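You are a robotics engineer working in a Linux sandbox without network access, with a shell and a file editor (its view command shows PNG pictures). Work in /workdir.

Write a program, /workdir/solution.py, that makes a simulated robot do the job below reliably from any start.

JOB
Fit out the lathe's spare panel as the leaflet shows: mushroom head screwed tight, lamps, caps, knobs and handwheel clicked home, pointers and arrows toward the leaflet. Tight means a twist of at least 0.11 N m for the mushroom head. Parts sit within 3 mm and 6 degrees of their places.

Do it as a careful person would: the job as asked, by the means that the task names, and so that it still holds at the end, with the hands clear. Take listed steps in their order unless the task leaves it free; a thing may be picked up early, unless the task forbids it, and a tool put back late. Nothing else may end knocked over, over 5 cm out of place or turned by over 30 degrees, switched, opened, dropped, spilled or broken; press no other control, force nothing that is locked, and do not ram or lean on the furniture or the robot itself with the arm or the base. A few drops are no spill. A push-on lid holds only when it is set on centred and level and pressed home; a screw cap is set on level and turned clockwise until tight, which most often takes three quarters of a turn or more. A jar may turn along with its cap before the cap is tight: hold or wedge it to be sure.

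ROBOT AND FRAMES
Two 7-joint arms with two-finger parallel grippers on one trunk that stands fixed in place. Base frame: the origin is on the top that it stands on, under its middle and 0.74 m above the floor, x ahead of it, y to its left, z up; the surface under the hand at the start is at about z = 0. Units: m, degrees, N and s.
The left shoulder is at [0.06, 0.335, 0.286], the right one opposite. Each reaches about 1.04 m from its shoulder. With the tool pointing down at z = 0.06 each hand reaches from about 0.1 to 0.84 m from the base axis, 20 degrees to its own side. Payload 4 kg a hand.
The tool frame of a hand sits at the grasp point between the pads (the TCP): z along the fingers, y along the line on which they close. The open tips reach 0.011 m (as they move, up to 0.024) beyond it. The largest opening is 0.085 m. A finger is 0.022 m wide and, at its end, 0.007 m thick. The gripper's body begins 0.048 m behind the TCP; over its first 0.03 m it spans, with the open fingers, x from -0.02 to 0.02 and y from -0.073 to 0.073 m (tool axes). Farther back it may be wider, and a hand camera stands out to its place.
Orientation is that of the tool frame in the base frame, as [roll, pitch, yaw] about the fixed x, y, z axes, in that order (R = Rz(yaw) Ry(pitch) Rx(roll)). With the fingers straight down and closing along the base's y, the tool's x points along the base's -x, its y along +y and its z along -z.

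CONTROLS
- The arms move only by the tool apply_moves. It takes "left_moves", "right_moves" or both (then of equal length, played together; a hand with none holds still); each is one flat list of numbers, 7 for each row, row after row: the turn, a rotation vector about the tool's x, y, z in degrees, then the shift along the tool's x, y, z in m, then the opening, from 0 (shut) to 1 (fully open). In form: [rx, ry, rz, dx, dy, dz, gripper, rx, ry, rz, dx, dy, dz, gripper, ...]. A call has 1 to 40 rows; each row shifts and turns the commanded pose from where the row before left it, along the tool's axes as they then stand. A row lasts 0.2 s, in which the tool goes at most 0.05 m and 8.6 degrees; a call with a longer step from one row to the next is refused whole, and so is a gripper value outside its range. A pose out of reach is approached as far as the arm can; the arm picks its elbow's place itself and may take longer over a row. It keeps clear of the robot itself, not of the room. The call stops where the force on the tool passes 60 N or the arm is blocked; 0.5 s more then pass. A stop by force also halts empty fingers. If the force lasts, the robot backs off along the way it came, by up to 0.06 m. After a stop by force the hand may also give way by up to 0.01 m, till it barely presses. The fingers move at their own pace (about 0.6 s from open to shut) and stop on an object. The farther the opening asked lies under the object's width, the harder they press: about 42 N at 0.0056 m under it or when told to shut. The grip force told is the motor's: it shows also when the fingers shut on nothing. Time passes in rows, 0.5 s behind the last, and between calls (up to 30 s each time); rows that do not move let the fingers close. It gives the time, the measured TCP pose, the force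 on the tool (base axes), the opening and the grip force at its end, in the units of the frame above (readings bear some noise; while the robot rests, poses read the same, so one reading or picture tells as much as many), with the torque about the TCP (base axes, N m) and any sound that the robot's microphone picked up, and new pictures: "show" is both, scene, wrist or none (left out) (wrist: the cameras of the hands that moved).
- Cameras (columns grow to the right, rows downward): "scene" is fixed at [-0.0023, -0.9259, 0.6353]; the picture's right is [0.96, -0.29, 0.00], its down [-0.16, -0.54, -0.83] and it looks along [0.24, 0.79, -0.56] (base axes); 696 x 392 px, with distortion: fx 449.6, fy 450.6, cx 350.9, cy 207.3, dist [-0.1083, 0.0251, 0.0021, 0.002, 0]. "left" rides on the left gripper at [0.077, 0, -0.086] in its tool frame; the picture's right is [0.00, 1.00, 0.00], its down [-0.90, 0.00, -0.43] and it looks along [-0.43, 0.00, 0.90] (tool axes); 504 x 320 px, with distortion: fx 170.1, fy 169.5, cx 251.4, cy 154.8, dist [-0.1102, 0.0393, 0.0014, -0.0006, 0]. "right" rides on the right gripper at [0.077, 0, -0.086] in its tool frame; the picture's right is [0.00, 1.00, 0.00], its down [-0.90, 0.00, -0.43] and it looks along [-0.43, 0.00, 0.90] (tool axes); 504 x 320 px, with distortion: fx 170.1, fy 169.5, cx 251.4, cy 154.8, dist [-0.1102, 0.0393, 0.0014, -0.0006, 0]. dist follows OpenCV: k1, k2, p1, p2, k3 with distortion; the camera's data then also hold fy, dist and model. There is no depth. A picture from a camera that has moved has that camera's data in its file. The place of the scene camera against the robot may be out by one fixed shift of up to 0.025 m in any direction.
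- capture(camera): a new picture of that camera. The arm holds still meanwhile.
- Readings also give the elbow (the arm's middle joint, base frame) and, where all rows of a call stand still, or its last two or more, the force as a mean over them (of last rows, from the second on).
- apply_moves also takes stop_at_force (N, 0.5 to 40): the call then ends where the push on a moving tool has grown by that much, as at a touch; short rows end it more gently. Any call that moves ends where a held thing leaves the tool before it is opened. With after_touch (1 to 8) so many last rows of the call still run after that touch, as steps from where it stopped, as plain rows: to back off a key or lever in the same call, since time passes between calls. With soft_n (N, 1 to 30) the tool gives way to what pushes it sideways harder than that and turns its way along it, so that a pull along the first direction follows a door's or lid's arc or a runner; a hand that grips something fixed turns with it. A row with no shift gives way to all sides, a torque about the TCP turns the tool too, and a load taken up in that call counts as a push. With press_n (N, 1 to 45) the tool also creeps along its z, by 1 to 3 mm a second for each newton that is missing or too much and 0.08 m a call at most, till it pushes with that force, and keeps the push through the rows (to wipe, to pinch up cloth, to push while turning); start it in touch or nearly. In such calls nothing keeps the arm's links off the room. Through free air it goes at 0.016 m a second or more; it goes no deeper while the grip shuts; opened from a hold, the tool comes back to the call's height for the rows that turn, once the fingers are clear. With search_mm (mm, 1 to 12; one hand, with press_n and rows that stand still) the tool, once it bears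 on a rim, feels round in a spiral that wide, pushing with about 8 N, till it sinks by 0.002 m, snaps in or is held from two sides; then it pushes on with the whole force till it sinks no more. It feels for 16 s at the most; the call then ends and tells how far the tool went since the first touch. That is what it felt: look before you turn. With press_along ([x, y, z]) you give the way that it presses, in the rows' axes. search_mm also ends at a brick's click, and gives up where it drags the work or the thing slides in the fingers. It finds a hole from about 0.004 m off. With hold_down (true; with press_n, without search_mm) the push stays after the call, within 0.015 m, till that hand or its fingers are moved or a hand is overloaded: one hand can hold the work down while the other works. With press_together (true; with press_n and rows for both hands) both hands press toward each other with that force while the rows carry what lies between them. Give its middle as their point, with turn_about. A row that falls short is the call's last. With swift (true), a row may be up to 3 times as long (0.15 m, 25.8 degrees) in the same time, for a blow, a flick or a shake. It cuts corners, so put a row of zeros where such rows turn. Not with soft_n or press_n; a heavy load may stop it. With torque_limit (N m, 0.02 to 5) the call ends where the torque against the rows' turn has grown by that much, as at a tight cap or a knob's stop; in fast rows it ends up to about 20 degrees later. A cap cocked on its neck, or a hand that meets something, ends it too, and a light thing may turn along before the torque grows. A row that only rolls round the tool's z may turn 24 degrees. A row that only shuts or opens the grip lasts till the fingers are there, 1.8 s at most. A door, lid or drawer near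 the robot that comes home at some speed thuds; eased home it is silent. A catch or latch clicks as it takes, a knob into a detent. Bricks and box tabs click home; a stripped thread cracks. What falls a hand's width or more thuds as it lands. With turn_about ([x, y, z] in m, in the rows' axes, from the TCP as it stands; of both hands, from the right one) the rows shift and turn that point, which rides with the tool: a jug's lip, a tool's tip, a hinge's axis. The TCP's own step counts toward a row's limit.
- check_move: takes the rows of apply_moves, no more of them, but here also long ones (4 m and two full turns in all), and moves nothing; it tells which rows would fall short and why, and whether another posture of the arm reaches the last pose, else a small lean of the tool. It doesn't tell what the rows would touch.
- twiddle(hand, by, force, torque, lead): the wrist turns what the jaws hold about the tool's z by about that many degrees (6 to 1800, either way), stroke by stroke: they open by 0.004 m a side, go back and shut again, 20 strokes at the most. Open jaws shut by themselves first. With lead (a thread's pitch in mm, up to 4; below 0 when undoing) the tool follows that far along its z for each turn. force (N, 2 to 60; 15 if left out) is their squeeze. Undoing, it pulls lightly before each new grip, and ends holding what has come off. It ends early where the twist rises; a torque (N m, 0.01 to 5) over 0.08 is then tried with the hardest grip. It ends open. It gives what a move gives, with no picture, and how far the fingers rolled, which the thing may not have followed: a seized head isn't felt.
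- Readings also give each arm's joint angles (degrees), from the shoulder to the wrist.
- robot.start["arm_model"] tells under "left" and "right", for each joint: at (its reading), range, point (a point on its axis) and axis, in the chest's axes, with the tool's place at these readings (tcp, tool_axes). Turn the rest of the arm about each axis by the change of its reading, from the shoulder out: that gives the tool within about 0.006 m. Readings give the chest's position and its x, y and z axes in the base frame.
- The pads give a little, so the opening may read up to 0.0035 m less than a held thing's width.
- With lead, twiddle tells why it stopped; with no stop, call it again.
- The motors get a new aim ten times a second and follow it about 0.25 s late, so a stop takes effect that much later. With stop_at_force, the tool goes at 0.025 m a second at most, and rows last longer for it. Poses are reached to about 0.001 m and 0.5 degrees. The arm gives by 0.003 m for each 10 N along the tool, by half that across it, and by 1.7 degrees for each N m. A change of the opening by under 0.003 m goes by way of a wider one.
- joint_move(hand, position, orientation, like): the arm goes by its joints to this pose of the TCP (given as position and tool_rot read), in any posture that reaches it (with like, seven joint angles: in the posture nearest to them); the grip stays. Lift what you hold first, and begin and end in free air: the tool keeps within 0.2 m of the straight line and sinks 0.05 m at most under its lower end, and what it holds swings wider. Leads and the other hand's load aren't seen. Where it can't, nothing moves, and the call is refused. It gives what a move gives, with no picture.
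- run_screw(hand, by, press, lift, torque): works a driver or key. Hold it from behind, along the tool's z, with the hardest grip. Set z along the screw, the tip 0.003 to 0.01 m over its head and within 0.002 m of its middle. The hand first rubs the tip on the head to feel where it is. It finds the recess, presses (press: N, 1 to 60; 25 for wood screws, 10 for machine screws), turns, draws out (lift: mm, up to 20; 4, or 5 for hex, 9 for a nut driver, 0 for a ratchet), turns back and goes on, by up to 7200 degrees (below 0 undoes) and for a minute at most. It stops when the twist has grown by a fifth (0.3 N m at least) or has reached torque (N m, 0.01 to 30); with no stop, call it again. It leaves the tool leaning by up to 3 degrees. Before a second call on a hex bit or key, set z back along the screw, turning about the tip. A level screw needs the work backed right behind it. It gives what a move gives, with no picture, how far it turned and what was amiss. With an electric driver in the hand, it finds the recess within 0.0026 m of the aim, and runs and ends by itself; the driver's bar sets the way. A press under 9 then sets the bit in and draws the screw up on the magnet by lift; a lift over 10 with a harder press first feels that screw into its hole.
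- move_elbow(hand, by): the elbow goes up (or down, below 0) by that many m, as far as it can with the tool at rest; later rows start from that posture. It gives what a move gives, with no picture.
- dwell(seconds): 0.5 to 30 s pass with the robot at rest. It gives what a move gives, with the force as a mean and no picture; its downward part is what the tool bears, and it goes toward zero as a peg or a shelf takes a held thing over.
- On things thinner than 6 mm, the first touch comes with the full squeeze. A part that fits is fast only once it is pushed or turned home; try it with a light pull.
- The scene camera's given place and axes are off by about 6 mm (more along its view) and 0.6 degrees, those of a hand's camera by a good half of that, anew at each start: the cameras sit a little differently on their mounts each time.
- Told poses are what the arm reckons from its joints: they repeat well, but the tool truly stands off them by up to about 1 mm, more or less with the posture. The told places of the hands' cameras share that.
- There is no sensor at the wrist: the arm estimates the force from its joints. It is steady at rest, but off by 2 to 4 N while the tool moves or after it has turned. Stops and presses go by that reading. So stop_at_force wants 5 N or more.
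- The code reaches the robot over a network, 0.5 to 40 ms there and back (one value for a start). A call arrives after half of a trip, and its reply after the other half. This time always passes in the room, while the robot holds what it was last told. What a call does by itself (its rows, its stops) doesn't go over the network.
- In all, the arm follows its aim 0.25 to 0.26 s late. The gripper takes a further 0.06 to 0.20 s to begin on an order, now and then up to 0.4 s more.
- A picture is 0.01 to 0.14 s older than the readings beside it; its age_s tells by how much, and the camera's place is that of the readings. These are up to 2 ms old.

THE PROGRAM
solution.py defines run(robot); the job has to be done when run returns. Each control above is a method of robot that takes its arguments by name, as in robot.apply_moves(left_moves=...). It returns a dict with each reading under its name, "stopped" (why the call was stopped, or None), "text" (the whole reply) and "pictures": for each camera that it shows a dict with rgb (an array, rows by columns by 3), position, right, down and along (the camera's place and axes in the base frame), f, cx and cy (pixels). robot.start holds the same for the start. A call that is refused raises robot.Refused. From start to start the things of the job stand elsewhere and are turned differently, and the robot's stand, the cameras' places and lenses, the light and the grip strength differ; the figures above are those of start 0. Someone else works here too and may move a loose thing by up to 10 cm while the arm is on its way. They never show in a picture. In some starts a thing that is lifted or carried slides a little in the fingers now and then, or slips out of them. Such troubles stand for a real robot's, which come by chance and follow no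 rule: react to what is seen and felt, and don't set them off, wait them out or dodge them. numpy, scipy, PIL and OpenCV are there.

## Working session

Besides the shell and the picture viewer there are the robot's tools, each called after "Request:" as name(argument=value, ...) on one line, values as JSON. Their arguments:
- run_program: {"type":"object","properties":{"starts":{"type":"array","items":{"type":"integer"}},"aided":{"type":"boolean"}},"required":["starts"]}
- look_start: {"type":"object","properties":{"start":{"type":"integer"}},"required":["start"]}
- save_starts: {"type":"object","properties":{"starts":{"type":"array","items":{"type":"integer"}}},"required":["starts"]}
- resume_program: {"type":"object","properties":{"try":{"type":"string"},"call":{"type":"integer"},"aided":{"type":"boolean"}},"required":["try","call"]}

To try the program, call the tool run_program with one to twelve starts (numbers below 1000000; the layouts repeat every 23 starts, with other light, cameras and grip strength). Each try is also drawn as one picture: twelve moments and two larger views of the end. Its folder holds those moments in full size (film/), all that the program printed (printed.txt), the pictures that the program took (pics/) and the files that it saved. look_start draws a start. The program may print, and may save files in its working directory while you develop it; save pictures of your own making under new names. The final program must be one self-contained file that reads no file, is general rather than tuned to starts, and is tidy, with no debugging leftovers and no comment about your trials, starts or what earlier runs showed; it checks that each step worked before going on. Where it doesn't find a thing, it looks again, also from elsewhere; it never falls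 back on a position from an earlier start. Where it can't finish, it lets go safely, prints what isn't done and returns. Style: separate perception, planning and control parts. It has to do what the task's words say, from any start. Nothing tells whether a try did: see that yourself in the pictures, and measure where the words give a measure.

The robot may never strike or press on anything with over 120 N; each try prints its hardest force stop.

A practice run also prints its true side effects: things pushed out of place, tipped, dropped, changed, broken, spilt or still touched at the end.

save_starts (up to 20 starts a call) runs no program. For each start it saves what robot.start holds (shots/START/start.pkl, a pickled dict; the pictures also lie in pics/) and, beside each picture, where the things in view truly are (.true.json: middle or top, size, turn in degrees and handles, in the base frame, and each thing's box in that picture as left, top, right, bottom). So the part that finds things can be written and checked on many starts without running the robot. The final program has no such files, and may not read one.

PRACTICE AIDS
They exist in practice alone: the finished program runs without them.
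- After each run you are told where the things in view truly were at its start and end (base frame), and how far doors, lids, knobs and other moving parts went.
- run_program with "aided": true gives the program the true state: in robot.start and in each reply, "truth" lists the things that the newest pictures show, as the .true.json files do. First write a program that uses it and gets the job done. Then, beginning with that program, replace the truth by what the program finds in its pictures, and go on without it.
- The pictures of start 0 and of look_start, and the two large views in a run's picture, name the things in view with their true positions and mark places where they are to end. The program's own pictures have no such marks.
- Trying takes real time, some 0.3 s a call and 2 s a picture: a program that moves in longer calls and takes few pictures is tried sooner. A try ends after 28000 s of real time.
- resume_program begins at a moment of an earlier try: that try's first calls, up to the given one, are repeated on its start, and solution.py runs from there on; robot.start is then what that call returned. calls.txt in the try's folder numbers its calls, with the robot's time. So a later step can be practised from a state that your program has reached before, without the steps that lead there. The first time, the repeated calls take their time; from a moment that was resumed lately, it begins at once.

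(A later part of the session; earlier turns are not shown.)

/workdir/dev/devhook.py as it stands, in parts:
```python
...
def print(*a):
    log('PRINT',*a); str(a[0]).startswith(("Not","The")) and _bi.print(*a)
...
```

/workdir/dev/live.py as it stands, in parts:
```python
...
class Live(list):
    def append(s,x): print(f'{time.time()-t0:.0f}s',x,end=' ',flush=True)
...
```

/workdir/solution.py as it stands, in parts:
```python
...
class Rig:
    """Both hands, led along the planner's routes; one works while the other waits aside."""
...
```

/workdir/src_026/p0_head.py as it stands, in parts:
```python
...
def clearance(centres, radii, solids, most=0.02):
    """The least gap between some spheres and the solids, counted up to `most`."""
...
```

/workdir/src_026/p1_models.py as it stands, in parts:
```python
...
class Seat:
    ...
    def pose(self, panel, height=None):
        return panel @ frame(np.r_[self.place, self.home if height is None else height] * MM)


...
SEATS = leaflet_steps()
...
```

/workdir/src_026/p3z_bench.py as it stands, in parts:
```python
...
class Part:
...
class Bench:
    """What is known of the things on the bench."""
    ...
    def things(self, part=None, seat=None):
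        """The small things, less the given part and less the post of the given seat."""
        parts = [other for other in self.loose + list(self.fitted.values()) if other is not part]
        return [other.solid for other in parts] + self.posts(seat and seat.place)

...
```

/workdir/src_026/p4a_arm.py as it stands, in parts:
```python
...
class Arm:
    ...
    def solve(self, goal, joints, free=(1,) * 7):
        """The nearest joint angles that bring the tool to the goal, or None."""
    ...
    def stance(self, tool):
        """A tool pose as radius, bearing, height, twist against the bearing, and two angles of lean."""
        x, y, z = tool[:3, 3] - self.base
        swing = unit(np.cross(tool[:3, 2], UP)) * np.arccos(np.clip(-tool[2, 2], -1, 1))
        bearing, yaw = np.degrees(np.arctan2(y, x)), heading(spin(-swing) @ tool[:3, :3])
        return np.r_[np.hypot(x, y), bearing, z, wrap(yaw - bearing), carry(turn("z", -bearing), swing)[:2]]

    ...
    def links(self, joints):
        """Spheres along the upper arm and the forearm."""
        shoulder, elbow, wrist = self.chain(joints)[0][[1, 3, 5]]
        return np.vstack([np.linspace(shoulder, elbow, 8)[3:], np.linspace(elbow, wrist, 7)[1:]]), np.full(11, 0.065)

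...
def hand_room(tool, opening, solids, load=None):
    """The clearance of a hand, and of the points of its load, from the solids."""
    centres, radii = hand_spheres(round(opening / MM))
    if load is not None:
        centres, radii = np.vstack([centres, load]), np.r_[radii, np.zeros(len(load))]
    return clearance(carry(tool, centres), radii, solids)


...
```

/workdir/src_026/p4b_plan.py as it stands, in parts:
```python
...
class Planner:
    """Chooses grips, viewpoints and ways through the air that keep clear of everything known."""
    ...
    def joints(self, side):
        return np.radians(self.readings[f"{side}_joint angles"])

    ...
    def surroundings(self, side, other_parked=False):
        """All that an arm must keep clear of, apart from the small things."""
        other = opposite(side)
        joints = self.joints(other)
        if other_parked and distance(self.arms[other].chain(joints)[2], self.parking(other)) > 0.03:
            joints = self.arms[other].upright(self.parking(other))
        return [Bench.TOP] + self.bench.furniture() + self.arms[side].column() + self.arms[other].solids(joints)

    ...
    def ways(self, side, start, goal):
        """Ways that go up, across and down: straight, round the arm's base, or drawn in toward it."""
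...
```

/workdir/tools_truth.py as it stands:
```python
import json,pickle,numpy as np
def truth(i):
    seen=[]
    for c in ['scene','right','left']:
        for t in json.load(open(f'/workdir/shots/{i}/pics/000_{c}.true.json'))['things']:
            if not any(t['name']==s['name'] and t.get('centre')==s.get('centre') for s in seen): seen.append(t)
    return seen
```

Request:
run_program(starts=[217,218,219,220,221,222,223,224,225,226,227,232])

```text
start 217: the program ran to its end; ended at 973 s after 424 calls; force stops 0; side effects: none; picture: runs/026_start217/film.png
truly, at the start (base frame, m): stop collar middle [0.375, 0.127, 0.005], turned 58.0 degrees; scale ring middle [0.518, -0.369, 0.005], turned 144.0 degrees; mushroom head middle [0.504, 0.265, 0.014], turned 126.0 degrees; pilot lamp middle [0.305, 0.203, 0.011], turned 64.0 degrees; button cap middle [0.427, -0.102, 0.015], turned -103.0 degrees; pilot lamp middle [0.423, 0.052, 0.011], turned -34.0 degrees; button cap middle [0.172, -0.039, 0.015], turned 82.0 degrees; mode knob middle [0.078, -0.246, 0.013], turned -95.0 degrees; feed knob middle [0.162, -0.118, 0.013], turned -178.0 degrees; jog key cap middle [0.086, -0.191, 0.008], turned -87.0 degrees; reset key cap middle [0.223, -0.301, 0.008], turned 162.0 degrees; handwheel middle [0.265, -0.372, 0.015], turned -5.0 degrees; leaflet middle [0.583, -0.059, 0.133], turned -84.0 degrees; notebook middle [0.62, 0.4, 0.007], turned -96.0 degrees
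truly, at the end (base frame, m): stop collar middle [0.329, 0.008, 0.05], turned 48.0 degrees; scale ring middle [0.276, -0.205, 0.05], turned 174.0 degrees; mushroom head middle [0.329, 0.008, 0.073], turned 87.0 degrees; button cap middle [0.25, 0.012, 0.062], turned -113.0 degrees; button cap middle [0.25, -0.044, 0.062], turned 92.0 degrees; mode knob middle [0.331, -0.068, 0.062], turned -89.0 degrees; feed knob middle [0.331, -0.136, 0.062], turned -90.0 degrees; jog key cap middle [0.25, -0.096, 0.056], turned -90.0 degrees; reset key cap middle [0.25, -0.142, 0.056], turned -89.0 degrees; handwheel middle [0.275, -0.205, 0.072], turned -90.0 degrees
Setback: the fingers do not have the pilot lamp
The panel is fitted out.

start 218: the program ran to its end; ended at 870 s after 380 calls; force stops 0; side effects: none; picture: runs/026_start218/film.png
truly, at the start (base frame, m): stop collar middle [0.376, 0.408, 0.005], turned 4.0 degrees; scale ring middle [0.352, -0.27, 0.005], turned -33.0 degrees; mushroom head middle [0.395, 0.281, 0.014], turned 29.0 degrees; pilot lamp middle [0.204, 0.272, 0.011], turned 41.0 degrees; button cap middle [0.192, 0.028, 0.015], turned -135.0 degrees; pilot lamp middle [0.161, 0.286, 0.011], turned -158.0 degrees; button cap middle [0.152, 0.178, 0.015], turned 158.0 degrees; mode knob middle [0.226, -0.225, 0.013], turned 86.0 degrees; feed knob middle [0.399, -0.436, 0.013], turned -90.0 degrees; jog key cap middle [0.229, -0.277, 0.008], turned -151.0 degrees; reset key cap middle [0.136, -0.205, 0.008], turned -66.0 degrees; handwheel middle [0.266, -0.344, 0.015], turned -93.0 degrees; leaflet middle [0.568, -0.057, 0.133], turned -93.0 degrees; notebook middle [0.62, 0.5, 0.007], turned -96.0 degrees
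truly, at the end (base frame, m): stop collar middle [0.33, 0.108, 0.05], turned -55.0 degrees; scale ring middle [0.275, -0.105, 0.05], turned -33.0 degrees; mushroom head middle [0.329, 0.108, 0.073], turned -1.0 degrees; button cap middle [0.25, 0.112, 0.062], turned -65.0 degrees; button cap middle [0.25, 0.056, 0.062], turned 138.0 degrees; mode knob middle [0.331, 0.032, 0.062], turned -90.0 degrees; feed knob middle [0.331, -0.036, 0.062], turned -90.0 degrees; jog key cap middle [0.25, 0.004, 0.056], turned -90.0 degrees; reset key cap middle [0.25, -0.042, 0.056], turned -90.0 degrees; handwheel middle [0.275, -0.105, 0.072], turned -90.0 degrees
The panel is fitted out.

start 219: the program ran to its end; ended at 934 s after 397 calls; force stops 0; side effects: none; picture: runs/026_start219/film.png
truly, at the start (base frame, m): stop collar middle [0.335, 0.346, 0.005], turned 159.0 degrees; scale ring middle [0.126, -0.228, 0.005], turned 151.0 degrees; mushroom head middle [0.071, 0.236, 0.014], turned 45.0 degrees; pilot lamp middle [0.103, 0.094, 0.011], turned -101.0 degrees; button cap middle [0.139, 0.178, 0.015], turned 171.0 degrees; button cap middle [0.226, 0.192, 0.015], turned -121.0 degrees; mode knob middle [0.373, -0.189, 0.013], turned -20.0 degrees; feed knob middle [0.291, -0.31, 0.013], turned -112.0 degrees; jog key cap middle [0.226, -0.257, 0.008], turned 78.0 degrees; reset key cap middle [0.151, 0.105, 0.008], turned -15.0 degrees; handwheel middle [0.118, -0.103, 0.015], turned 43.0 degrees; notebook middle [0.62, 0.5, 0.007], turned -96.0 degrees; leaflet middle [0.544, 0.103, 0.133], turned -82.0 degrees
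truly, at the end (base frame, m): stop collar middle [0.33, 0.108, 0.05], turned 119.0 degrees; scale ring middle [0.275, -0.105, 0.05], turned 101.0 degrees; mushroom head middle [0.329, 0.108, 0.073], turned 139.0 degrees; button cap middle [0.25, 0.112, 0.062], turned 171.0 degrees; button cap middle [0.25, 0.056, 0.062], turned -131.0 degrees; mode knob middle [0.331, 0.032, 0.062], turned -90.0 degrees; feed knob middle [0.331, -0.036, 0.062], turned -90.0 degrees; jog key cap middle [0.25, 0.004, 0.056], turned -90.0 degrees; reset key cap middle [0.25, -0.042, 0.056], turned -90.0 degrees; handwheel middle [0.275, -0.105, 0.072], turned -91.0 degrees
The panel is fitted out.

start 220: the program ran to its end; ended at 1056 s after 414 calls; force stops 0; side effects: none; picture: runs/026_start220/film.png
truly, at the start (base frame, m): stop collar middle [0.469, 0.044, 0.005], turned 155.0 degrees; scale ring middle [0.131, -0.199, 0.005], turned -151.0 degrees; mushroom head middle [0.093, 0.05, 0.014], turned 123.0 degrees; button cap middle [0.373, 0.096, 0.015], turned -74.0 degrees; pilot lamp middle [0.388, 0.009, 0.011], turned -129.0 degrees; button cap middle [0.126, 0.18, 0.015], turned 87.0 degrees; mode knob middle [0.203, -0.482, 0.013], turned -125.0 degrees; feed knob middle [0.141, -0.367, 0.013], turned 154.0 degrees; jog key cap middle [0.238, -0.614, 0.008], turned 138.0 degrees; reset key cap middle [0.397, -0.326, 0.008], turned 13.0 degrees; handwheel middle [0.361, -0.423, 0.015], turned -80.0 degrees; leaflet middle [0.557, -0.264, 0.133], turned -88.0 degrees
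truly, at the end (base frame, m): stop collar middle [0.329, -0.092, 0.05], turned 155.0 degrees; scale ring middle [0.275, -0.305, 0.05], turned -171.0 degrees; mushroom head middle [0.329, -0.092, 0.073], turned 65.0 degrees; button cap middle [0.25, -0.088, 0.062], turned -104.0 degrees; button cap middle [0.25, -0.144, 0.062], turned 76.0 degrees; mode knob middle [0.331, -0.168, 0.062], turned -90.0 degrees; feed knob middle [0.331, -0.236, 0.062], turned -89.0 degrees; jog key cap middle [0.25, -0.196, 0.056], turned -90.0 degrees; reset key cap middle [0.25, -0.242, 0.056], turned -90.0 degrees; handwheel middle [0.275, -0.305, 0.072], turned -90.0 degrees; spring pusher middle [0.21, 0.99, 0.026], turned -90.0 degrees
The panel is fitted out.

start 221: the program ran to its end; ended at 2021 s after 180 calls; force stops 0; side effects: none; picture: runs/026_start221/film.png
truly, at the start (base frame, m): stop collar middle [0.218, 0.297, 0.005], turned -63.0 degrees; scale ring middle [0.003, -0.216, 0.005], turned 166.0 degrees; mushroom head middle [0.255, 0.113, 0.014], turned 38.0 degrees; pilot lamp middle [0.109, 0.044, 0.011], turned 59.0 degrees; button cap middle [0.231, 0.214, 0.015], turned -78.0 degrees; pilot lamp middle [0.117, 0.078, 0.011], turned 153.0 degrees; button cap middle [0.081, -0.105, 0.015], turned 75.0 degrees; mode knob middle [0.354, -0.495, 0.013], turned -57.0 degrees; feed knob middle [0.104, -0.476, 0.013], turned -94.0 degrees; jog key cap middle [0.451, -0.402, 0.008], turned -53.0 degrees; reset key cap middle [0.235, -0.369, 0.008], turned 136.0 degrees; handwheel middle [0.024, -0.427, 0.015], turned -21.0 degrees; leaflet middle [0.488, -0.048, 0.133], turned -85.0 degrees
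truly, at the end (base frame, m): stop collar middle [0.279, -0.042, 0.05], turned -93.0 degrees; scale ring middle [0.002, -0.217, 0.005], turned 166.0 degrees; mushroom head middle [0.255, 0.113, 0.014], turned 38.0 degrees; button cap middle [0.081, -0.105, 0.015], turned 75.0 degrees; mode knob middle [0.354, -0.495, 0.013], turned -57.0 degrees; feed knob middle [0.104, -0.476, 0.013], turned -94.0 degrees; jog key cap middle [0.451, -0.402, 0.008], turned -53.0 degrees; reset key cap middle [0.235, -0.369, 0.008], turned 136.0 degrees; handwheel middle [0.024, -0.427, 0.015], turned -21.0 degrees
etback: no clear way for the left hand
Setback: no clear way for the left hand
Setback: no clear way for the left hand
Setback: no clear way for the left hand
Setback: no clear way for the left hand
Setback: no clear way for the left hand
Setback: no clear way for the left hand
Setback: no clear way for the left hand
Setback: no clear way for the left hand
Setback: no clear way for the left hand
Setback: no clear way for the left hand
Setback: no clear way for the left hand
Setback: no clear way for the left hand
Setback: no clear way for the left hand
Setback: no clear way for the left hand
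Setback: no clear way for the left hand
Setback: no clear way for the left hand
Setback: no clear way for the left hand
Setback: no clear way for the left hand
Setback: no clear way for the left hand
Setback: no clear way for the left hand
Setback: no clear way for the left hand
Setback: no clear way for the left hand
Setback: no clear way for the left hand
Setback: no clear way for the left hand
Setback: no clear way for the left hand
Setback: no clear way for the left hand
Setback: no clear way for the left hand
Setback: no clear way for the left hand
Setback: no clear way for the left hand
Setback: no clear way for the left hand
Setback: no clear way for the left hand
Setback: no clear way for the left hand
Setback: no clear way for the left hand
Setback: no clear way for the left hand
Setback: no clear way for the left hand
Setback: no clear way for the left hand
Setback: no clear way for the left hand
Setback: no clear way for the left hand
Setback: no clear way for the left hand
Setback: no clear way for the left hand
Setback: no clear way for the left hand
Setback: no clear way for the left hand
Setback: no clear way for the left hand
Setback: no clear way for the left hand
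Setback: no clear way for the left hand
Setback: no clear way for the left hand
Setback: no clear way for the left hand
Setback: no clear way for the left hand
Setback: no clear way for the left hand
Setback: no clear way for the left hand
Setback: no clear way for the left hand
Setback: no clear way for the left hand
Setback: no clear way for the left hand
Setback: no clear way for the left hand
Setback: no clear way for the left hand
Setback: no clear way for the left hand
Setback: no clear way for the left hand
Setback: no clear way for the left hand
Not done: scale ring, mushroom head, START lamp, HOLD lamp, START cap, HOLD cap, JOG key cap, RESET key cap, MODE knob, FEED knob, handwheel

start 222: the program ran to its end; ended at 895 s after 398 calls; force stops 0; side effects: none; picture: runs/026_start222/film.png
truly, at the start (base frame, m): stop collar middle [0.467, 0.298, 0.005], turned 118.0 degrees; scale ring middle [0.119, -0.077, 0.005], turned 59.0 degrees; mushroom head middle [0.226, 0.187, 0.014], turned 21.0 degrees; pilot lamp middle [0.399, 0.235, 0.011], turned 161.0 degrees; button cap middle [0.12, 0.055, 0.015], turned -22.0 degrees; pilot lamp middle [0.189, 0.399, 0.011], turned 175.0 degrees; button cap middle [0.312, 0.312, 0.015], turned -35.0 degrees; mode knob middle [0.247, -0.305, 0.013], turned -117.0 degrees; feed knob middle [0.106, -0.175, 0.013], turned 14.0 degrees; jog key cap middle [0.295, -0.227, 0.008], turned -60.0 degrees; reset key cap middle [0.414, -0.234, 0.008], turned 162.0 degrees; handwheel middle [0.415, -0.353, 0.015], turned 81.0 degrees; leaflet middle [0.577, -0.046, 0.133], turned -84.0 degrees; notebook middle [0.62, 0.5, 0.007], turned -96.0 degrees
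truly, at the end (base frame, m): stop collar middle [0.329, 0.108, 0.05], turned 87.0 degrees; scale ring middle [0.275, -0.105, 0.05], turned 79.0 degrees; mushroom head middle [0.329, 0.108, 0.073], turned 13.0 degrees; button cap middle [0.25, 0.112, 0.062], turned -32.0 degrees; button cap middle [0.25, 0.056, 0.062], turned -45.0 degrees; mode knob middle [0.331, 0.032, 0.062], turned -90.0 degrees; feed knob middle [0.331, -0.036, 0.062], turned -90.0 degrees; jog key cap middle [0.25, 0.004, 0.056], turned -90.0 degrees; reset key cap middle [0.25, -0.042, 0.056], turned -90.0 degrees; handwheel middle [0.275, -0.105, 0.072], turned -89.0 degrees
Setback: stopped in row 8 (right hand): the held thing left the tool; the commanded pose is now the measured one
The panel is fitted out.

start 223: the program ran to its end; ended at 768 s after 350 calls; force stops 0; side effects: none; picture: runs/026_start223/film.png
truly, at the start (base frame, m): stop collar middle [0.852, -0.177, 0.005], turned -162.0 degrees; scale ring middle [0.35, -0.082, 0.005], turned -97.0 degrees; mushroom head middle [0.847, -0.007, 0.014], turned 38.0 degrees; pilot lamp middle [0.71, 0.263, 0.011], turned 161.0 degrees; button cap middle [0.735, 0.164, 0.015], turned 143.0 degrees; pilot lamp middle [0.598, 0.163, 0.011], turned 144.0 degrees; button cap middle [0.654, 0.105, 0.015], turned -108.0 degrees; mode knob middle [0.392, 0.134, 0.013], turned -166.0 degrees; feed knob middle [0.52, 0.191, 0.013], turned -4.0 degrees; jog key cap middle [0.35, 0.067, 0.008], turned -144.0 degrees; reset key cap middle [0.541, 0.117, 0.008], turned 113.0 degrees; handwheel middle [0.173, -0.054, 0.015], turned 60.0 degrees; leaflet middle [0.565, -0.285, 0.133], turned 167.0 degrees
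truly, at the end (base frame, m): stop collar middle [0.658, -0.029, 0.05], turned -141.0 degrees; scale ring middle [0.445, 0.025, 0.05], turned -97.0 degrees; mushroom head middle [0.658, -0.029, 0.073], turned 50.0 degrees; button cap middle [0.662, 0.05, 0.062], turned 124.0 degrees; button cap middle [0.606, 0.05, 0.062], turned -47.0 degrees; mode knob middle [0.582, -0.031, 0.062], turned 180.0 degrees; feed knob middle [0.514, -0.031, 0.062], turned -180.0 degrees; jog key cap middle [0.554, 0.05, 0.056], turned -180.0 degrees; reset key cap middle [0.508, 0.05, 0.056], turned 179.0 degrees; handwheel middle [0.445, 0.025, 0.072], turned 180.0 degrees; leaflet middle [0.565, -0.285, 0.133], turned 167.0 degrees
The panel is fitted out.

start 224: the program ran to its end; ended at 889 s after 382 calls; force stops 0; side effects: none; picture: runs/026_start224/film.png
truly, at the start (base frame, m): stop collar middle [0.067, 0.141, 0.005], turned -12.0 degrees; scale ring middle [0.157, -0.324, 0.005], turned 86.0 degrees; mushroom head middle [0.115, 0.224, 0.014], turned 75.0 degrees; pilot lamp middle [0.348, 0.164, 0.011], turned -50.0 degrees; button cap middle [0.134, -0.039, 0.015], turned -96.0 degrees; pilot lamp middle [0.257, 0.39, 0.011], turned 95.0 degrees; button cap middle [0.292, 0.224, 0.015], turned -145.0 degrees; mode knob middle [0.512, -0.249, 0.013], turned 29.0 degrees; feed knob middle [0.091, -0.181, 0.013], turned 121.0 degrees; jog key cap middle [0.203, -0.23, 0.008], turned 145.0 degrees; reset key cap middle [0.183, 0.017, 0.008], turned 109.0 degrees; handwheel middle [0.376, -0.325, 0.015], turned 86.0 degrees; leaflet middle [0.57, 0.077, 0.133], turned -82.0 degrees; notebook middle [0.62, 0.5, 0.007], turned -96.0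 degrees
truly, at the end (base frame, m): stop collar middle [0.329, 0.108, 0.05], turned -42.0 degrees; scale ring middle [0.275, -0.105, 0.05], turned 17.0 degrees; mushroom head middle [0.329, 0.108, 0.073], turned 137.0 degrees; button cap middle [0.25, 0.112, 0.062], turned -135.0 degrees; button cap middle [0.25, 0.056, 0.062], turned -155.0 degrees; mode knob middle [0.331, 0.032, 0.062], turned -90.0 degrees; feed knob middle [0.331, -0.036, 0.062], turned -90.0 degrees; jog key cap middle [0.25, 0.004, 0.056], turned -90.0 degrees; reset key cap middle [0.25, -0.042, 0.056], turned -89.0 degrees; handwheel middle [0.275, -0.105, 0.072], turned -90.0 degrees
The panel is fitted out.

start 225: the program ran to its end; ended at 842 s after 384 calls; force stops 0; side effects: none; picture: runs/026_start225/film.png
truly, at the start (base frame, m): stop collar middle [0.305, 0.231, 0.005], turned -68.0 degrees; scale ring middle [0.474, -0.288, 0.005], turned 27.0 degrees; mushroom head middle [-0.012, 0.182, 0.014], turned 53.0 degrees; pilot lamp middle [0.233, 0.21, 0.011], turned -24.0 degrees; button cap middle [0.062, 0.191, 0.015], turned -162.0 degrees; button cap middle [0.279, 0.364, 0.015], turned -100.0 degrees; mode knob middle [0.318, 0.052, 0.013], turned 13.0 degrees; feed knob middle [0.324, -0.091, 0.013], turned 49.0 degrees; jog key cap middle [0.244, -0.389, 0.008], turned -87.0 degrees; reset key cap middle [0.16, -0.238, 0.008], turned 19.0 degrees; handwheel middle [0.161, -0.349, 0.015], turned 11.0 degrees; leaflet middle [0.476, -0.003, 0.133], turned -94.0 degrees; notebook middle [0.52, 0.5, 0.007], turned -96.0 degrees
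truly, at the end (base frame, m): stop collar middle [0.229, 0.109, 0.05], turned -74.0 degrees; scale ring middle [0.175, -0.105, 0.05], turned 137.0 degrees; mushroom head middle [0.229, 0.108, 0.073], turned 4.0 degrees; button cap middle [0.15, 0.112, 0.062], turned 118.0 degrees; button cap middle [0.15, 0.056, 0.062], turned -90.0 degrees; mode knob middle [0.231, 0.032, 0.062], turned -90.0 degrees; feed knob middle [0.231, -0.036, 0.062], turned -90.0 degrees; jog key cap middle [0.15, 0.004, 0.056], turned -89.0 degrees; reset key cap middle [0.15, -0.042, 0.056], turned -90.0 degrees; handwheel middle [0.175, -0.105, 0.072], turned -91.0 degrees
The panel is fitted out.

start 226: the program ran to its end; ended at 988 s after 441 calls; force stops 0; side effects: none; picture: runs/026_start226/film.png
truly, at the start (base frame, m): stop collar middle [0.12, 0.202, 0.005], turned 29.0 degrees; scale ring middle [0.284, -0.638, 0.005], turned 171.0 degrees; mushroom head middle [0.449, 0.18, 0.014], turned -147.0 degrees; pilot lamp middle [0.35, 0.225, 0.011], turned -114.0 degrees; button cap middle [0.173, -0.243, 0.015], turned 151.0 degrees; pilot lamp middle [0.184, -0.051, 0.011], turned -104.0 degrees; button cap middle [0.324, 0.03, 0.015], turned 29.0 degrees; mode knob middle [0.157, -0.399, 0.013], turned -35.0 degrees; feed knob middle [0.421, -0.506, 0.013], turned -7.0 degrees; jog key cap middle [0.141, -0.317, 0.008], turned -57.0 degrees; reset key cap middle [0.112, -0.264, 0.008], turned 131.0 degrees; handwheel middle [0.349, -0.425, 0.015], turned -128.0 degrees; leaflet middle [0.555, -0.132, 0.133], turned -104.0 degrees
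truly, at the end (base frame, m): stop collar middle [0.329, -0.092, 0.05], turned 29.0 degrees; scale ring middle [0.275, -0.304, 0.05], turned -129.0 degrees; mushroom head middle [0.329, -0.092, 0.073], turned -155.0 degrees; button cap middle [0.25, -0.088, 0.062], turned 152.0 degrees; button cap middle [0.25, -0.144, 0.062], turned 9.0 degrees; mode knob middle [0.331, -0.168, 0.062], turned -90.0 degrees; jog key cap middle [0.25, -0.196, 0.056], turned -90.0 degrees; reset key cap middle [0.25, -0.242, 0.056], turned -90.0 degrees; handwheel middle [0.275, -0.305, 0.072], turned -90.0 degrees; spring pusher middle [0.21, 0.99, 0.026], turned -90.0 degrees
Setback: the fingers met something beside the pilot lamp
The panel is fitted out.

start 227: the program ran to its end; ended at 792 s after 367 calls; force stops 0; side effects: none; picture: runs/026_start227/film.png
truly, at the start (base frame, m): stop collar middle [0.173, 0.014, 0.005], turned -35.0 degrees; scale ring middle [0.321, -0.373, 0.005], turned 0.0 degrees; mushroom head middle [0.287, 0.122, 0.014], turned -164.0 degrees; pilot lamp middle [0.286, 0.175, 0.011], turned -133.0 degrees; button cap middle [0.118, 0.233, 0.015], turned -15.0 degrees; button cap middle [0.186, 0.276, 0.015], turned -23.0 degrees; mode knob middle [0.289, -0.445, 0.013], turned -61.0 degrees; feed knob middle [0.233, -0.433, 0.013], turned 177.0 degrees; jog key cap middle [0.148, -0.439, 0.008], turned -87.0 degrees; reset key cap middle [0.435, -0.408, 0.008], turned -32.0 degrees; handwheel middle [0.192, -0.543, 0.015], turned 170.0 degrees; leaflet middle [0.538, -0.087, 0.133], turned -79.0 degrees
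truly, at the end (base frame, m): stop collar middle [0.329, 0.008, 0.05], turned -7.0 degrees; scale ring middle [0.275, -0.205, 0.05], turned 40.0 degrees; mushroom head middle [0.329, 0.008, 0.073], turned -172.0 degrees; button cap middle [0.25, 0.012, 0.062], turned 45.0 degrees; mode knob middle [0.331, -0.068, 0.062], turned -91.0 degrees; feed knob middle [0.331, -0.136, 0.062], turned -91.0 degrees; reset key cap middle [0.25, -0.142, 0.056], turned -91.0 degrees; handwheel middle [0.275, -0.205, 0.072], turned -90.0 degrees
The panel is fitted out.

start 232: the program ran to its end; ended at 1012 s after 412 calls; force stops 0; side effects: none; picture: runs/026_start232/film.png
truly, at the start (base frame, m): stop collar middle [0.494, 0.164, 0.005], turned 158.0 degrees; scale ring middle [0.286, -0.434, 0.005], turned 144.0 degrees; mushroom head middle [0.09, 0.084, 0.014], turned 91.0 degrees; pilot lamp middle [0.217, 0.102, 0.011], turned -143.0 degrees; button cap middle [0.058, -0.147, 0.015], turned -15.0 degrees; pilot lamp middle [0.224, 0.16, 0.011], turned 151.0 degrees; button cap middle [0.359, -0.15, 0.015], turned 48.0 degrees; mode knob middle [0.275, -0.612, 0.013], turned 11.0 degrees; feed knob middle [0.019, -0.251, 0.013], turned 30.0 degrees; handwheel middle [-0.011, -0.443, 0.015], turned -132.0 degrees; leaflet middle [0.504, -0.257, 0.133], turned -90.0 degrees; notebook middle [0.57, 0.35, 0.007], turned -96.0 degrees
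truly, at the end (base frame, m): stop collar middle [0.279, -0.042, 0.05], turned 158.0 degrees; scale ring middle [0.225, -0.255, 0.05], turned -166.0 degrees; mushroom head middle [0.279, -0.042, 0.073], turned 43.0 degrees; button cap middle [0.2, -0.038, 0.062], turned 5.0 degrees; button cap middle [0.2, -0.094, 0.062], turned -1.0 degrees; mode knob middle [0.281, -0.118, 0.062], turned -90.0 degrees; feed knob middle [0.281, -0.186, 0.062], turned -90.0 degrees; jog key cap middle [0.2, -0.146, 0.056], turned -90.0 degrees; reset key cap middle [0.2, -0.192, 0.056], turned -91.0 degrees; handwheel middle [0.225, -0.255, 0.072], turned -91.0 degrees
Setback: stopped in row 26 (right hand): the held thing left the tool; the commanded pose is now the measured one
The panel is fitted out.
```

```bash
cd /workdir; ls runs/026_start221 runs/026_start221/pics | head -20; uniq -c runs/026_start221/printed.txt | head; wc -l runs/026_start221/calls.txt; cut -c1-110 runs/026_start221/calls.txt | sed -n '45,110p'
```

```text
runs/026_start221:
calls.txt
film
film.png
pics
printed.txt
solution.py

runs/026_start221/pics:
000_left.json
000_left.png
000_right.json
000_right.png
000_scene.json
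000_scene.png
006_left.json
006_left.png
019_right.json
019_right.png
022_right.json
    129 Setback: no clear way for the left hand
      1 Not done: scale ring, mushroom head, START lamp, HOLD lamp, START cap, HOLD cap, JOG key cap, RESET key cap, MODE knob, FEED knob, handwheel
180 runs/026_start221/calls.txt
45 106.6 s apply_moves
46 108.6 s joint_move
47 110.4 s joint_move
48 111.1 s check_move
49 116.2 s apply_moves
50 116.2 s capture
51 118.4 s apply_moves
52 118.5 s check_move
53 120.6 s apply_moves
54 122.2 s apply_moves
55 124.9 s apply_moves
56 126.5 s apply_moves
57 126.5 s capture
58 128.7 s apply_moves
59 128.8 s check_move
60 133.1 s apply_moves
61 134.7 s apply_moves
62 134.7 s capture
63 136.1 s apply_moves
64 140.2 s apply_moves
65 141.7 s apply_moves
66 143.9 s apply_moves
67 143.9 s capture
68 147.3 s check_move
69 155.4 s apply_moves
70 157.6 s joint_move
71 157.8 s check_move
72 166.5 s apply_moves
73 168.6 s apply_moves
74 168.6 s capture
75 168.7 s check_move
76 171.3 s apply_moves
77 173.3 s joint_move
78 175.3 s joint_move
79 175.4 s check_move
80 179.5 s apply_moves
81 179.6 s capture
82 179.7 s check_move
83 183.6 s apply_moves
84 183.7 s capture
85 183.7 s check_move
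86 187.5 s apply_moves
87 187.5 s capture
88 194.1 s check_move
89 196.7 s apply_moves
90 198.8 s joint_move
91 200.6 s joint_move
92 200.8 s check_move
93 206.7 s apply_moves
94 206.7 s capture
95 211.1 s apply_moves
96 211.1 s check_move
97 213.7 s apply_moves
98 215.2 s apply_moves
99 218.0 s apply_moves
100 220.0 s apply_moves
101 220.1 s capture
102 222.2 s apply_moves
103 225.6 s check_move
104 227.7 s apply_moves
105 227.8 s capture
106 229.8 s apply_moves
107 232.5 s apply_moves
108 233.4 s apply_moves
109 234.8 s apply_moves
110 236.1 s apply_moves
```

View /workdir/runs/026_start221/film.png

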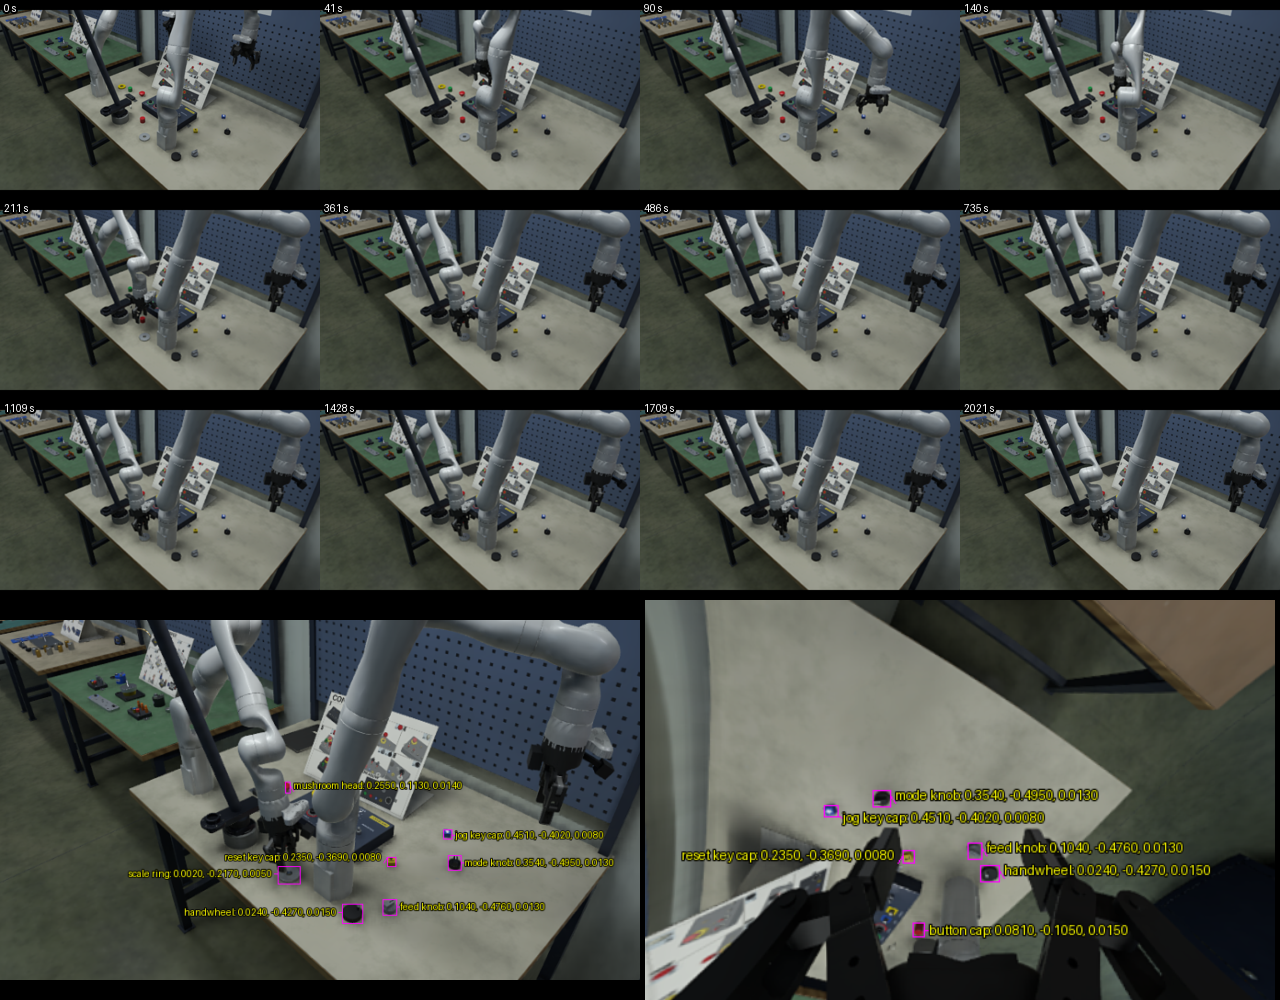

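```bash
cd /workdir && cut -c1-60 runs/026_start221/calls.txt | sed -n '111,135p' | tr '\n' '|'; cat > dev/stuck.py <<'E'

_go=Rig.go; _stuck=[]
def _go2(self,hand,goal,load=None):
    try: return _go(self,hand,goal,load)
    except Setback as e:
        b=self.planner.bench
        _stuck.append(dict(why=str(e),side=hand.side,start=hand.aim,goal=goal,opening=max(hand.opening,hand.fingers),load=load,panel=b.panel,leaflet=b.leaflet,
            loose=[(p.kind.name,p.pose) for p in b.loose],fitted=[s.label for s in b.fitted],readings={k:v for k,v in self.planner.readings.items() if k!='pictures'}))
        _pk.dump(_stuck,open('stuck.pkl','wb'))
        if len(_stuck)>=STUCK: raise RuntimeError('stuck')
        raise
Rig.go=_go2
E
(cat src/p*.py dev/devhook.py dev/stuck.py; echo "STUCK=2; LIMIT=400") > solution.py; cat dev/mock.py | cut -c1-260
```

```text
111 236.2 s capture|112 267.3 s apply_moves|113 298.4 s apply_moves|114 329.6 s apply_moves|115 360.7 s apply_moves|116 391.9 s apply_moves|117 423.0 s apply_moves|118 454.5 s apply_moves|119 485.7 s apply_moves|120 516.8 s apply_moves|121 548.0 s apply_moves|122 579.3 s apply_moves|123 610.4 s apply_moves|124 641.6 s apply_moves|125 672.7 s apply_moves|126 703.9 s apply_moves|127 735.0 s apply_moves|128 766.1 s apply_moves|129 797.3 s apply_moves|130 828.8 s apply_moves|131 860.0 s apply_moves|132 891.1 s apply_moves|133 922.2 s apply_moves|134 953.4 s apply_moves|135 984.5 s apply_moves|from dev.lib import *
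import dev.lib as L
from tools_truth import truth
NAMES={s.kind.name:s.kind for s in SEATS}
PANELS={0:(.295,-.2),1:(.295,0),2:(.245,-.15),3:(.295,0),4:(.295,-.1),5:(.295,0),6:(.295,-.1),7:(.295,-.2),8:(.295,0),9:(.295,0),10:(.295,-.1),11:(.295,0),12:(.295,0),13:(.295,-.2),14:(.245,-.15),15:(.295,0),16:(.547,.0),17:(.295,0),18:(.195,0),19:(.295,-.2),2
class Fake:
    class Refused(Exception): pass
    def __init__(s,i,seed):
        s.start=pickle.load(open(f'shots/{i}/start.pkl','rb')); s.r=dict(s.start); b=s.b=Bench(); s.pl=Planner(b,s.r)
        P=lambda t:frame([*t['centre'][:2],0])@turn('z',t['yaw']); T=truth(i); rng=np.random.default_rng(seed)
        b.panel=frame((*PANELS[i],.045))@turn('z',180 if i==16 else -90); b.leaflet=P([t for t in T if t['name']=='leaflet'][0])
        b.loose=[Part(RACK,b.panel@shift(-.2905,-.064,-.045))]
        for seat in SEATS:
            t=next((t for t in T if t['name'] in seat.kind.name),None)
            if t: T.remove(t)
            p=p0=P(t) if t else b.panel@shift(-.2,-.1,-.045)
            while seed or not t:
                p=shift(*rng.uniform(-.06,.06,2))@p0@turn('z',rng.uniform(0,360))
                if gaps(p[:3,3]+[0,0,.01],s.pl.screens()+b.things())>seat.kind.radius+.008: break
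            b.loose.append(Part(seat.kind,p if seat.kind.directed else frame(p[:3,3])))
        s.cmd={h:Hand(None,h,s.r).tool for h in HANDS}; s.held=None; s.n=0; s.rows=0
    def put(s,h,q):
        T=s.pl.arms[h].chain(q)[2]; s.r.update({h+'_position':T[:3,3],h+'_tool_rot':Rotation.from_matrix(T[:3,:3]).as_euler('xyz',degrees=True),h+'_joint angles':np.degrees(q),h+'_mean force':[0,0,0]}); s.n+=1
        if s.held and s.held[0]==h: s.held[1].pose=T@s.held[2]
        return dict(s.r,stopped=None,heard='snap')
    def apply_moves(s,**k):
        h='left' if 'left_moves' in k else 'right'; q=s.pl.joints(h)
        for row in np.reshape(k[h+'_moves'],(-1,7)):
            assert np.linalg.norm(row[:3])<8.6 and np.linalg.norm(row[3:6])<.05 and 0<=row[6]<=1
            s.cmd[h]=s.cmd[h]@nudge(np.r_[row[3:6],np.radians(row[:3])]); n=s.pl.arms[h].solve(s.cmd[h],q); s.rows+=1
            if n is None: s.cmd[h]=s.pl.arms[h].chain(q)[2]; return dict(s.put(h,q),stopped='LIMIT %s'%np.degrees(q).round())
            q=n
        w=row[6]*.085
        if w>0 and s.held and s.held[0]==h:
            p=s.held[1]; s.held=None
            if p.centre[2]>.04: s.b.loose.remove(p)
            else: p.pose=raised(p.pose,-carry(p.pose,p.kind.shape.corners)[:,2].min())
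        if w==0:
            if not s.held: p=min(s.b.loose,key=lambda p:distance(p.pose,s.cmd[h])); s.held=h,p,inverse(s.cmd[h])@p.pose
            w=s.width
        s.r[h+'_opening']=w
        return s.put(h,q)
    def check_move(s,**k): return dict(text='every row')
    def joint_move(s,hand,like,**k): s.cmd[hand]=s.pl.arms[hand].chain(np.radians(like))[2]; return s.put(hand,np.radians(like))
    def twiddle(s,**k): s.tw=getattr(s,'tw',0)+k['by']; return dict(s.r,stopped='torque asked for' if s.tw>1080 else None,**{'fingers rolled':k['by']*(s.tw<=1080)})
    def capture(s,camera): return dict(pictures=s.start['pictures'])
def trial(i,seed,setup=None):
    f=Fake(i,seed); out=[]
    if setup: setup(f)
    exec(open('/workdir/dev/mockpatch.py').read(),vars(L)); L.patch(f,out)
    t=time.time()
    try: L.run(f)
    except Exception as e:
        import traceback; out.append('CRASH '+traceback.format_exc()[-400:])
    print(i,seed,f'{time.time()-t:.0f}s n{f.n}',' '.join(out),flush=True)
if __name__=='__main__':
    for i in sys.argv[2:]: trial(int(i),int(sys.argv[1]))
```

Request:
run_program(starts=[221], aided=true)

```text
start 221: the program ran to its end; ended at 254 s after 124 calls; force stops 0; side effects: panel scale is still touched; picture: runs/027_start221/film.png
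truly, at the start (base frame, m): stop collar middle [0.218, 0.297, 0.005], turned -63.0 degrees; scale ring middle [0.003, -0.216, 0.005], turned 166.0 degrees; mushroom head middle [0.255, 0.113, 0.014], turned 38.0 degrees; pilot lamp middle [0.109, 0.044, 0.011], turned 59.0 degrees; button cap middle [0.231, 0.214, 0.015], turned -78.0 degrees; pilot lamp middle [0.117, 0.078, 0.011], turned 153.0 degrees; button cap middle [0.081, -0.105, 0.015], turned 75.0 degrees; mode knob middle [0.354, -0.495, 0.013], turned -57.0 degrees; feed knob middle [0.104, -0.476, 0.013], turned -94.0 degrees; jog key cap middle [0.451, -0.402, 0.008], turned -53.0 degrees; reset key cap middle [0.235, -0.369, 0.008], turned 136.0 degrees; handwheel middle [0.024, -0.427, 0.015], turned -21.0 degrees; leaflet middle [0.488, -0.048, 0.133], turned -85.0 degrees
truly, at the end (base frame, m): scale ring middle [0.003, -0.216, 0.06], turned 166.0 degrees; mushroom head middle [0.255, 0.113, 0.014], turned 38.0 degrees; button cap middle [0.081, -0.105, 0.015], turned 75.0 degrees; mode knob middle [0.354, -0.495, 0.013], turned -57.0 degrees; feed knob middle [0.104, -0.476, 0.013], turned -94.0 degrees; jog key cap middle [0.451, -0.402, 0.008], turned -53.0 degrees; reset key cap middle [0.235, -0.369, 0.008], turned 136.0 degrees; handwheel middle [0.024, -0.427, 0.015], turned -21.0 degrees
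nd, goal, carry(self.held, self.kind.shape.corners))
    ~~~~~~~~~~~^^^^^^^^^^^^^^^^^^^^^^^^^^^^^^^^^^^^^^^^^^^^^^^^^^^^^^^^^^^^
  File "solution.py", line 2580, in _go2
    if len(_stuck)>=STUCK: raise RuntimeError('stuck')
                           ^^^^^^^^^^^^^^^^^^^^^^^^^^^
RuntimeError: stuck
```

```bash
cd /workdir; grep -vE "find_parts|fit_" runs/027_start221/log.txt | awk '/===== scale ring/,0' | cut -c1-170 | head -50; cat > dev/t65.py <<'E'
from dev.lib import *
LAB={s.label:s for s in SEATS}
def states(run='027_start221'):
    for d in pickle.load(open(f'/workdir/runs/{run}/stuck.pkl','rb')):
        b=Bench(); b.panel,b.leaflet=d['panel'],d['leaflet']; b.loose=[Part(NAMES[n],T) for n,T in d['loose']]; b.fitted={LAB[l]:Part(LAB[l].kind,LAB[l].pose(b.panel)) for l in d['fitted']}
        yield d,Planner(b,d['readings'])
if __name__=='__main__':
  for d,s in states():
    side,start,goal,opening,load=(d[k] for k in('side','start','goal','opening','load'))
    arm,large=s.arms[side],s.surroundings(side); solids=large+s.bench.things()
    print(d['why'],arm.stance(start),arm.stance(goal),np.degrees(s.joints(side)).round(),[round(hand_room(e,opening,solids,load),4) for e in(start,goal)],clearance(*arm.links(s.joints(side)),large),load is not None)
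    res=[]
    for way in s.ways(side,start,goal):
        q=s.joints(side)
        for k,p in enumerate(way):
            q0,q=q,arm.solve(p,q)
            if q is None: res.append(f'{k}/{len(way)}ik'); break
            if hand_room(p,opening,solids,load)<.003: res.append(f'{k}/{len(way)}h{np.argmin([hand_room(p,opening,[x],load) for x in solids])}'); break
            if clearance(*arm.links(q),large)<-.001: res.append(f'{k}/{len(way)}l{np.argmin([clearance(*arm.links(q),[x]) for x in large])}'); break
        else: res.append('ok')
    print('   ',*res)
E
OMP_NUM_THREADS=1 timeout 200 python -m dev.t65
```

```text
   plan (2.0s) ===== scale ring [   3. -214.    0.    0.    0.    0.] ('left', 58, 10, 0, 7, 0.0, 'seat')
#91 189.3 apply r n38  [ 274.7 -698.5  339.9] [180.0, 0.1, -59.9] F [0.11, -0.18, 1.29] Mz -0.1 w 70.1 [-37, 17, 32, 82, -9, 83, 9]  
#92 191.6 joint r n0 {'position': [0.275, -0.698, 0.34], 'orientation': [-180.0, -0.001, -59.9], 'like': [-59.962, 15.829, 0.0, 81.721, -0.005, 82.445, 0.057]} [ 274.4 -6
#94 200.3 apply l n40  [ 225.7 -129.7  227.9] [179.9, 0.1, 179.3] F [-0.1, 0.4, -0.7] Mz 0.22 w 85.2 [38, 41, -59, 83, 35, 76, 82]  
#95 202.2 apply l n7  [ 225.7 -130.   136.3] [180.0, 0.1, 179.3] F [0.63, 0.78, -0.23] Mz 0.1 w 85.2 [39, 47, -55, 91, 42, 64, 76]  
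#96 view 18 left  
#98 204.9 apply l n10  [ 225.9 -129.7  199.6] [180.0, 0.1, 179.3] F [-0.59, 0.99, 1.42] Mz 0.1 w 85.2 [38, 42, -58, 86, 37, 72, 80]  
#99 206.9 joint l n0 {'position': [0.214, -0.114, 0.176], 'orientation': [174.582, -0.797, 177.689], 'like': [53.874, 36.045, -29.15, 86.529, 18.553, 67.828, 95.327]} [ 2
#100 208.9 joint l n0 {'position': [0.226, -0.13, 0.2], 'orientation': [-179.999, 0.0, 179.3], 'like': [70.048, 29.69, 0.0, 87.158, 0.005, 63.157, 110.653]} [ 225.9 -129.
#102 213.1 apply l n18  [ 225.4 -129.5  134.5] [180.0, 0.0, -110.9] F [-0.47, -0.46, -1.71] Mz 0.2 w 85.2 [78, 34, 12, 93, -8, 53, 48]  
#103 view 19 left  
#105 217.4 apply l n18  [ 225.6 -129.6  135. ] [-179.9, -0.2, -30.8] F [-2.06, -1.08, -3.11] Mz 0.12 w 85.2 [92, 37, 34, 94, -24, 57, -19]  
#106 view 20 left  
#108 221.3 apply l n16  [ 225.5 -129.2  134.5] [179.9, -0.2, 39.4] F [-1.65, -0.8, -1.44] Mz 0.06 w 85.2 [102, 42, 52, 94, -37, 62, -78]  
#109 view 21 left  
#111 229.5 apply l n10  [ 225.4 -129.3  199.4] [179.9, -0.1, 39.3] F [-1.82, 0.0, -3.79] Mz 0.18 w 85.2 [103, 38, 55, 89, -32, 70, -82]  
#112 231.6 joint l n0 {'position': [0.225, -0.115, 0.18], 'orientation': [-175.803, -1.138, 40.173], 'like': [86.428, 33.538, 27.5, 88.078, -15.897, 66.786, -95.638]} [ 2
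#113 233.5 joint l n0 {'position': [0.225, -0.129, 0.2], 'orientation': [179.999, 0.0, 39.321], 'like': [70.056, 29.577, 0.0, 87.355, 0.005, 63.073, -109.376]} [ 225.6 -1
#115 239.5 apply l n27  [  46.2 -141.4   74.2] [179.8, 0.0, -70.0] F [-1.59, -0.22, -1.77] Mz 0.17 w 85.2 [76, 41, -23, 99, 21, 44, -40]  
#116 view 22 left  
   plan (1.1s) ===== scale ring [   3. -215.    0.    0.    0.    0.] ('left', 58, 10, 0, 7, 0.0, 'seat')
#117 243.5 apply l n3  [  46.2 -141.5   74.4] [179.8, 0.0, -70.0] F [-2.43, -0.15, -1.87] Mz 0.08 w 72.5 [76, 41, -23, 99, 21, 44, -40]  
#119 246.1 apply l n10  [   3.8 -211.2   78.3] [-180.0, -9.7, -70.0] F [-1.51, -0.08, -3.25] Mz 0.15 w 72.5 [87, 42, -18, 94, 26, 40, -50]  
#120 247.7 apply l n5  [   2.3 -211.6   58.5] [-179.8, -10.1, -70.0] F [-1.86, -0.26, -1.38] Mz 0.18 w 72.5 [89, 44, -16, 94, 28, 37, -51]  
#121 250.4 apply l n11 {'stop_at_force': 7} [   1.9 -211.9   22.1] [-179.8, -10.1, -70.0] F [0.87, -0.97, -0.3] Mz 0.0 w 72.5 [90, 48, -14, 95, 29, 32, -53]  
#122 251.9 apply l n3  [   1.9 -212.    22.3] [-179.8, -10.2, -70.0] F [1.23, -0.57, -0.24] Mz 0.08 w 56.9 [90, 48, -14, 95, 29, 32, -53]  
#123 view 23 left [('scale ring', array([ 1.01,  0.4 , 17.76]), 166.0, 0)] 
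#124 254.2 apply l n8  [   1.9 -211.7   77.2] [-179.8, -10.1, -70.0] F [0.34, -0.2, -2.91] Mz -0.04 w 56.9 [88, 42, -17, 94, 27, 39, -50]  
Traceback (most recent call last):
  File "solution.py", line 2574, in _go2
    try: return _go(self,hand,goal,load)
                ~~~^^^^^^^^^^^^^^^^^^^^^
  File "solution.py", line 1984, in go
    raise Setback(f"no clear way for the {hand.side} hand")
<run_path>.Setback: no clear way for the left hand

During handling of the above exception, another exception occurred:

Traceback (most recent call last):
  File "solution.py", line 2565, in run
    try: _run(_spy[0])
         ~~~~^^^^^^^^^
  File "solution.py", line 2492, in run
    Job(robot).do()
    ~~~~~~~~~~~~~^^
  File "solution.py", line 2482, in do
    if seat not in self.done and seat.covers in [None, *self.done] and self.fill(seat):
                                                                       ~~~~~~~~~^^^^^^
  File "solution.py", line 2468, in fill
    if seat not in self.bench.fitted and not self.place(seat, shunned):
stopped in row 9 (right hand): the held thing left the tool; the commanded pose is now the measured one [ 0.55 67.98  0.12  1.72 -0.   -0.01] [ 0.37 53.48  0.12 -3.42 -0.01  0.  ] [ 57.  44. -19.  80.  16.  59. -10.] [np.float64(0.02), np.float64(0.02)] 0.02 True
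    ok ok ok ok ok ok ok ok ok ok ok ok ok ok ok ok ok ok ok ok
no clear way for the left hand [  0.55 -96.38   0.08  26.4    0.08  -0.16] [  0.61 -74.62   0.12   4.6    0.02  -0.18] [ 88.  42. -17.  94.  27.  39. -50.] [np.float64(0.0037), np.float64(0.02)] 0.02 True
    0/12h12 0/12h12 0/14h12 0/18h12 0/12h12 0/12h12 0/14h12 0/18h12 0/14h12 0/14h12 0/16h12 0/20h12 0/20h12 0/20h12 0/22h12 0/26h12 0/27h12 0/27h12 0/29h12 0/33h12 0/12h12 0/12h12 0/14h12 0/18h12
```

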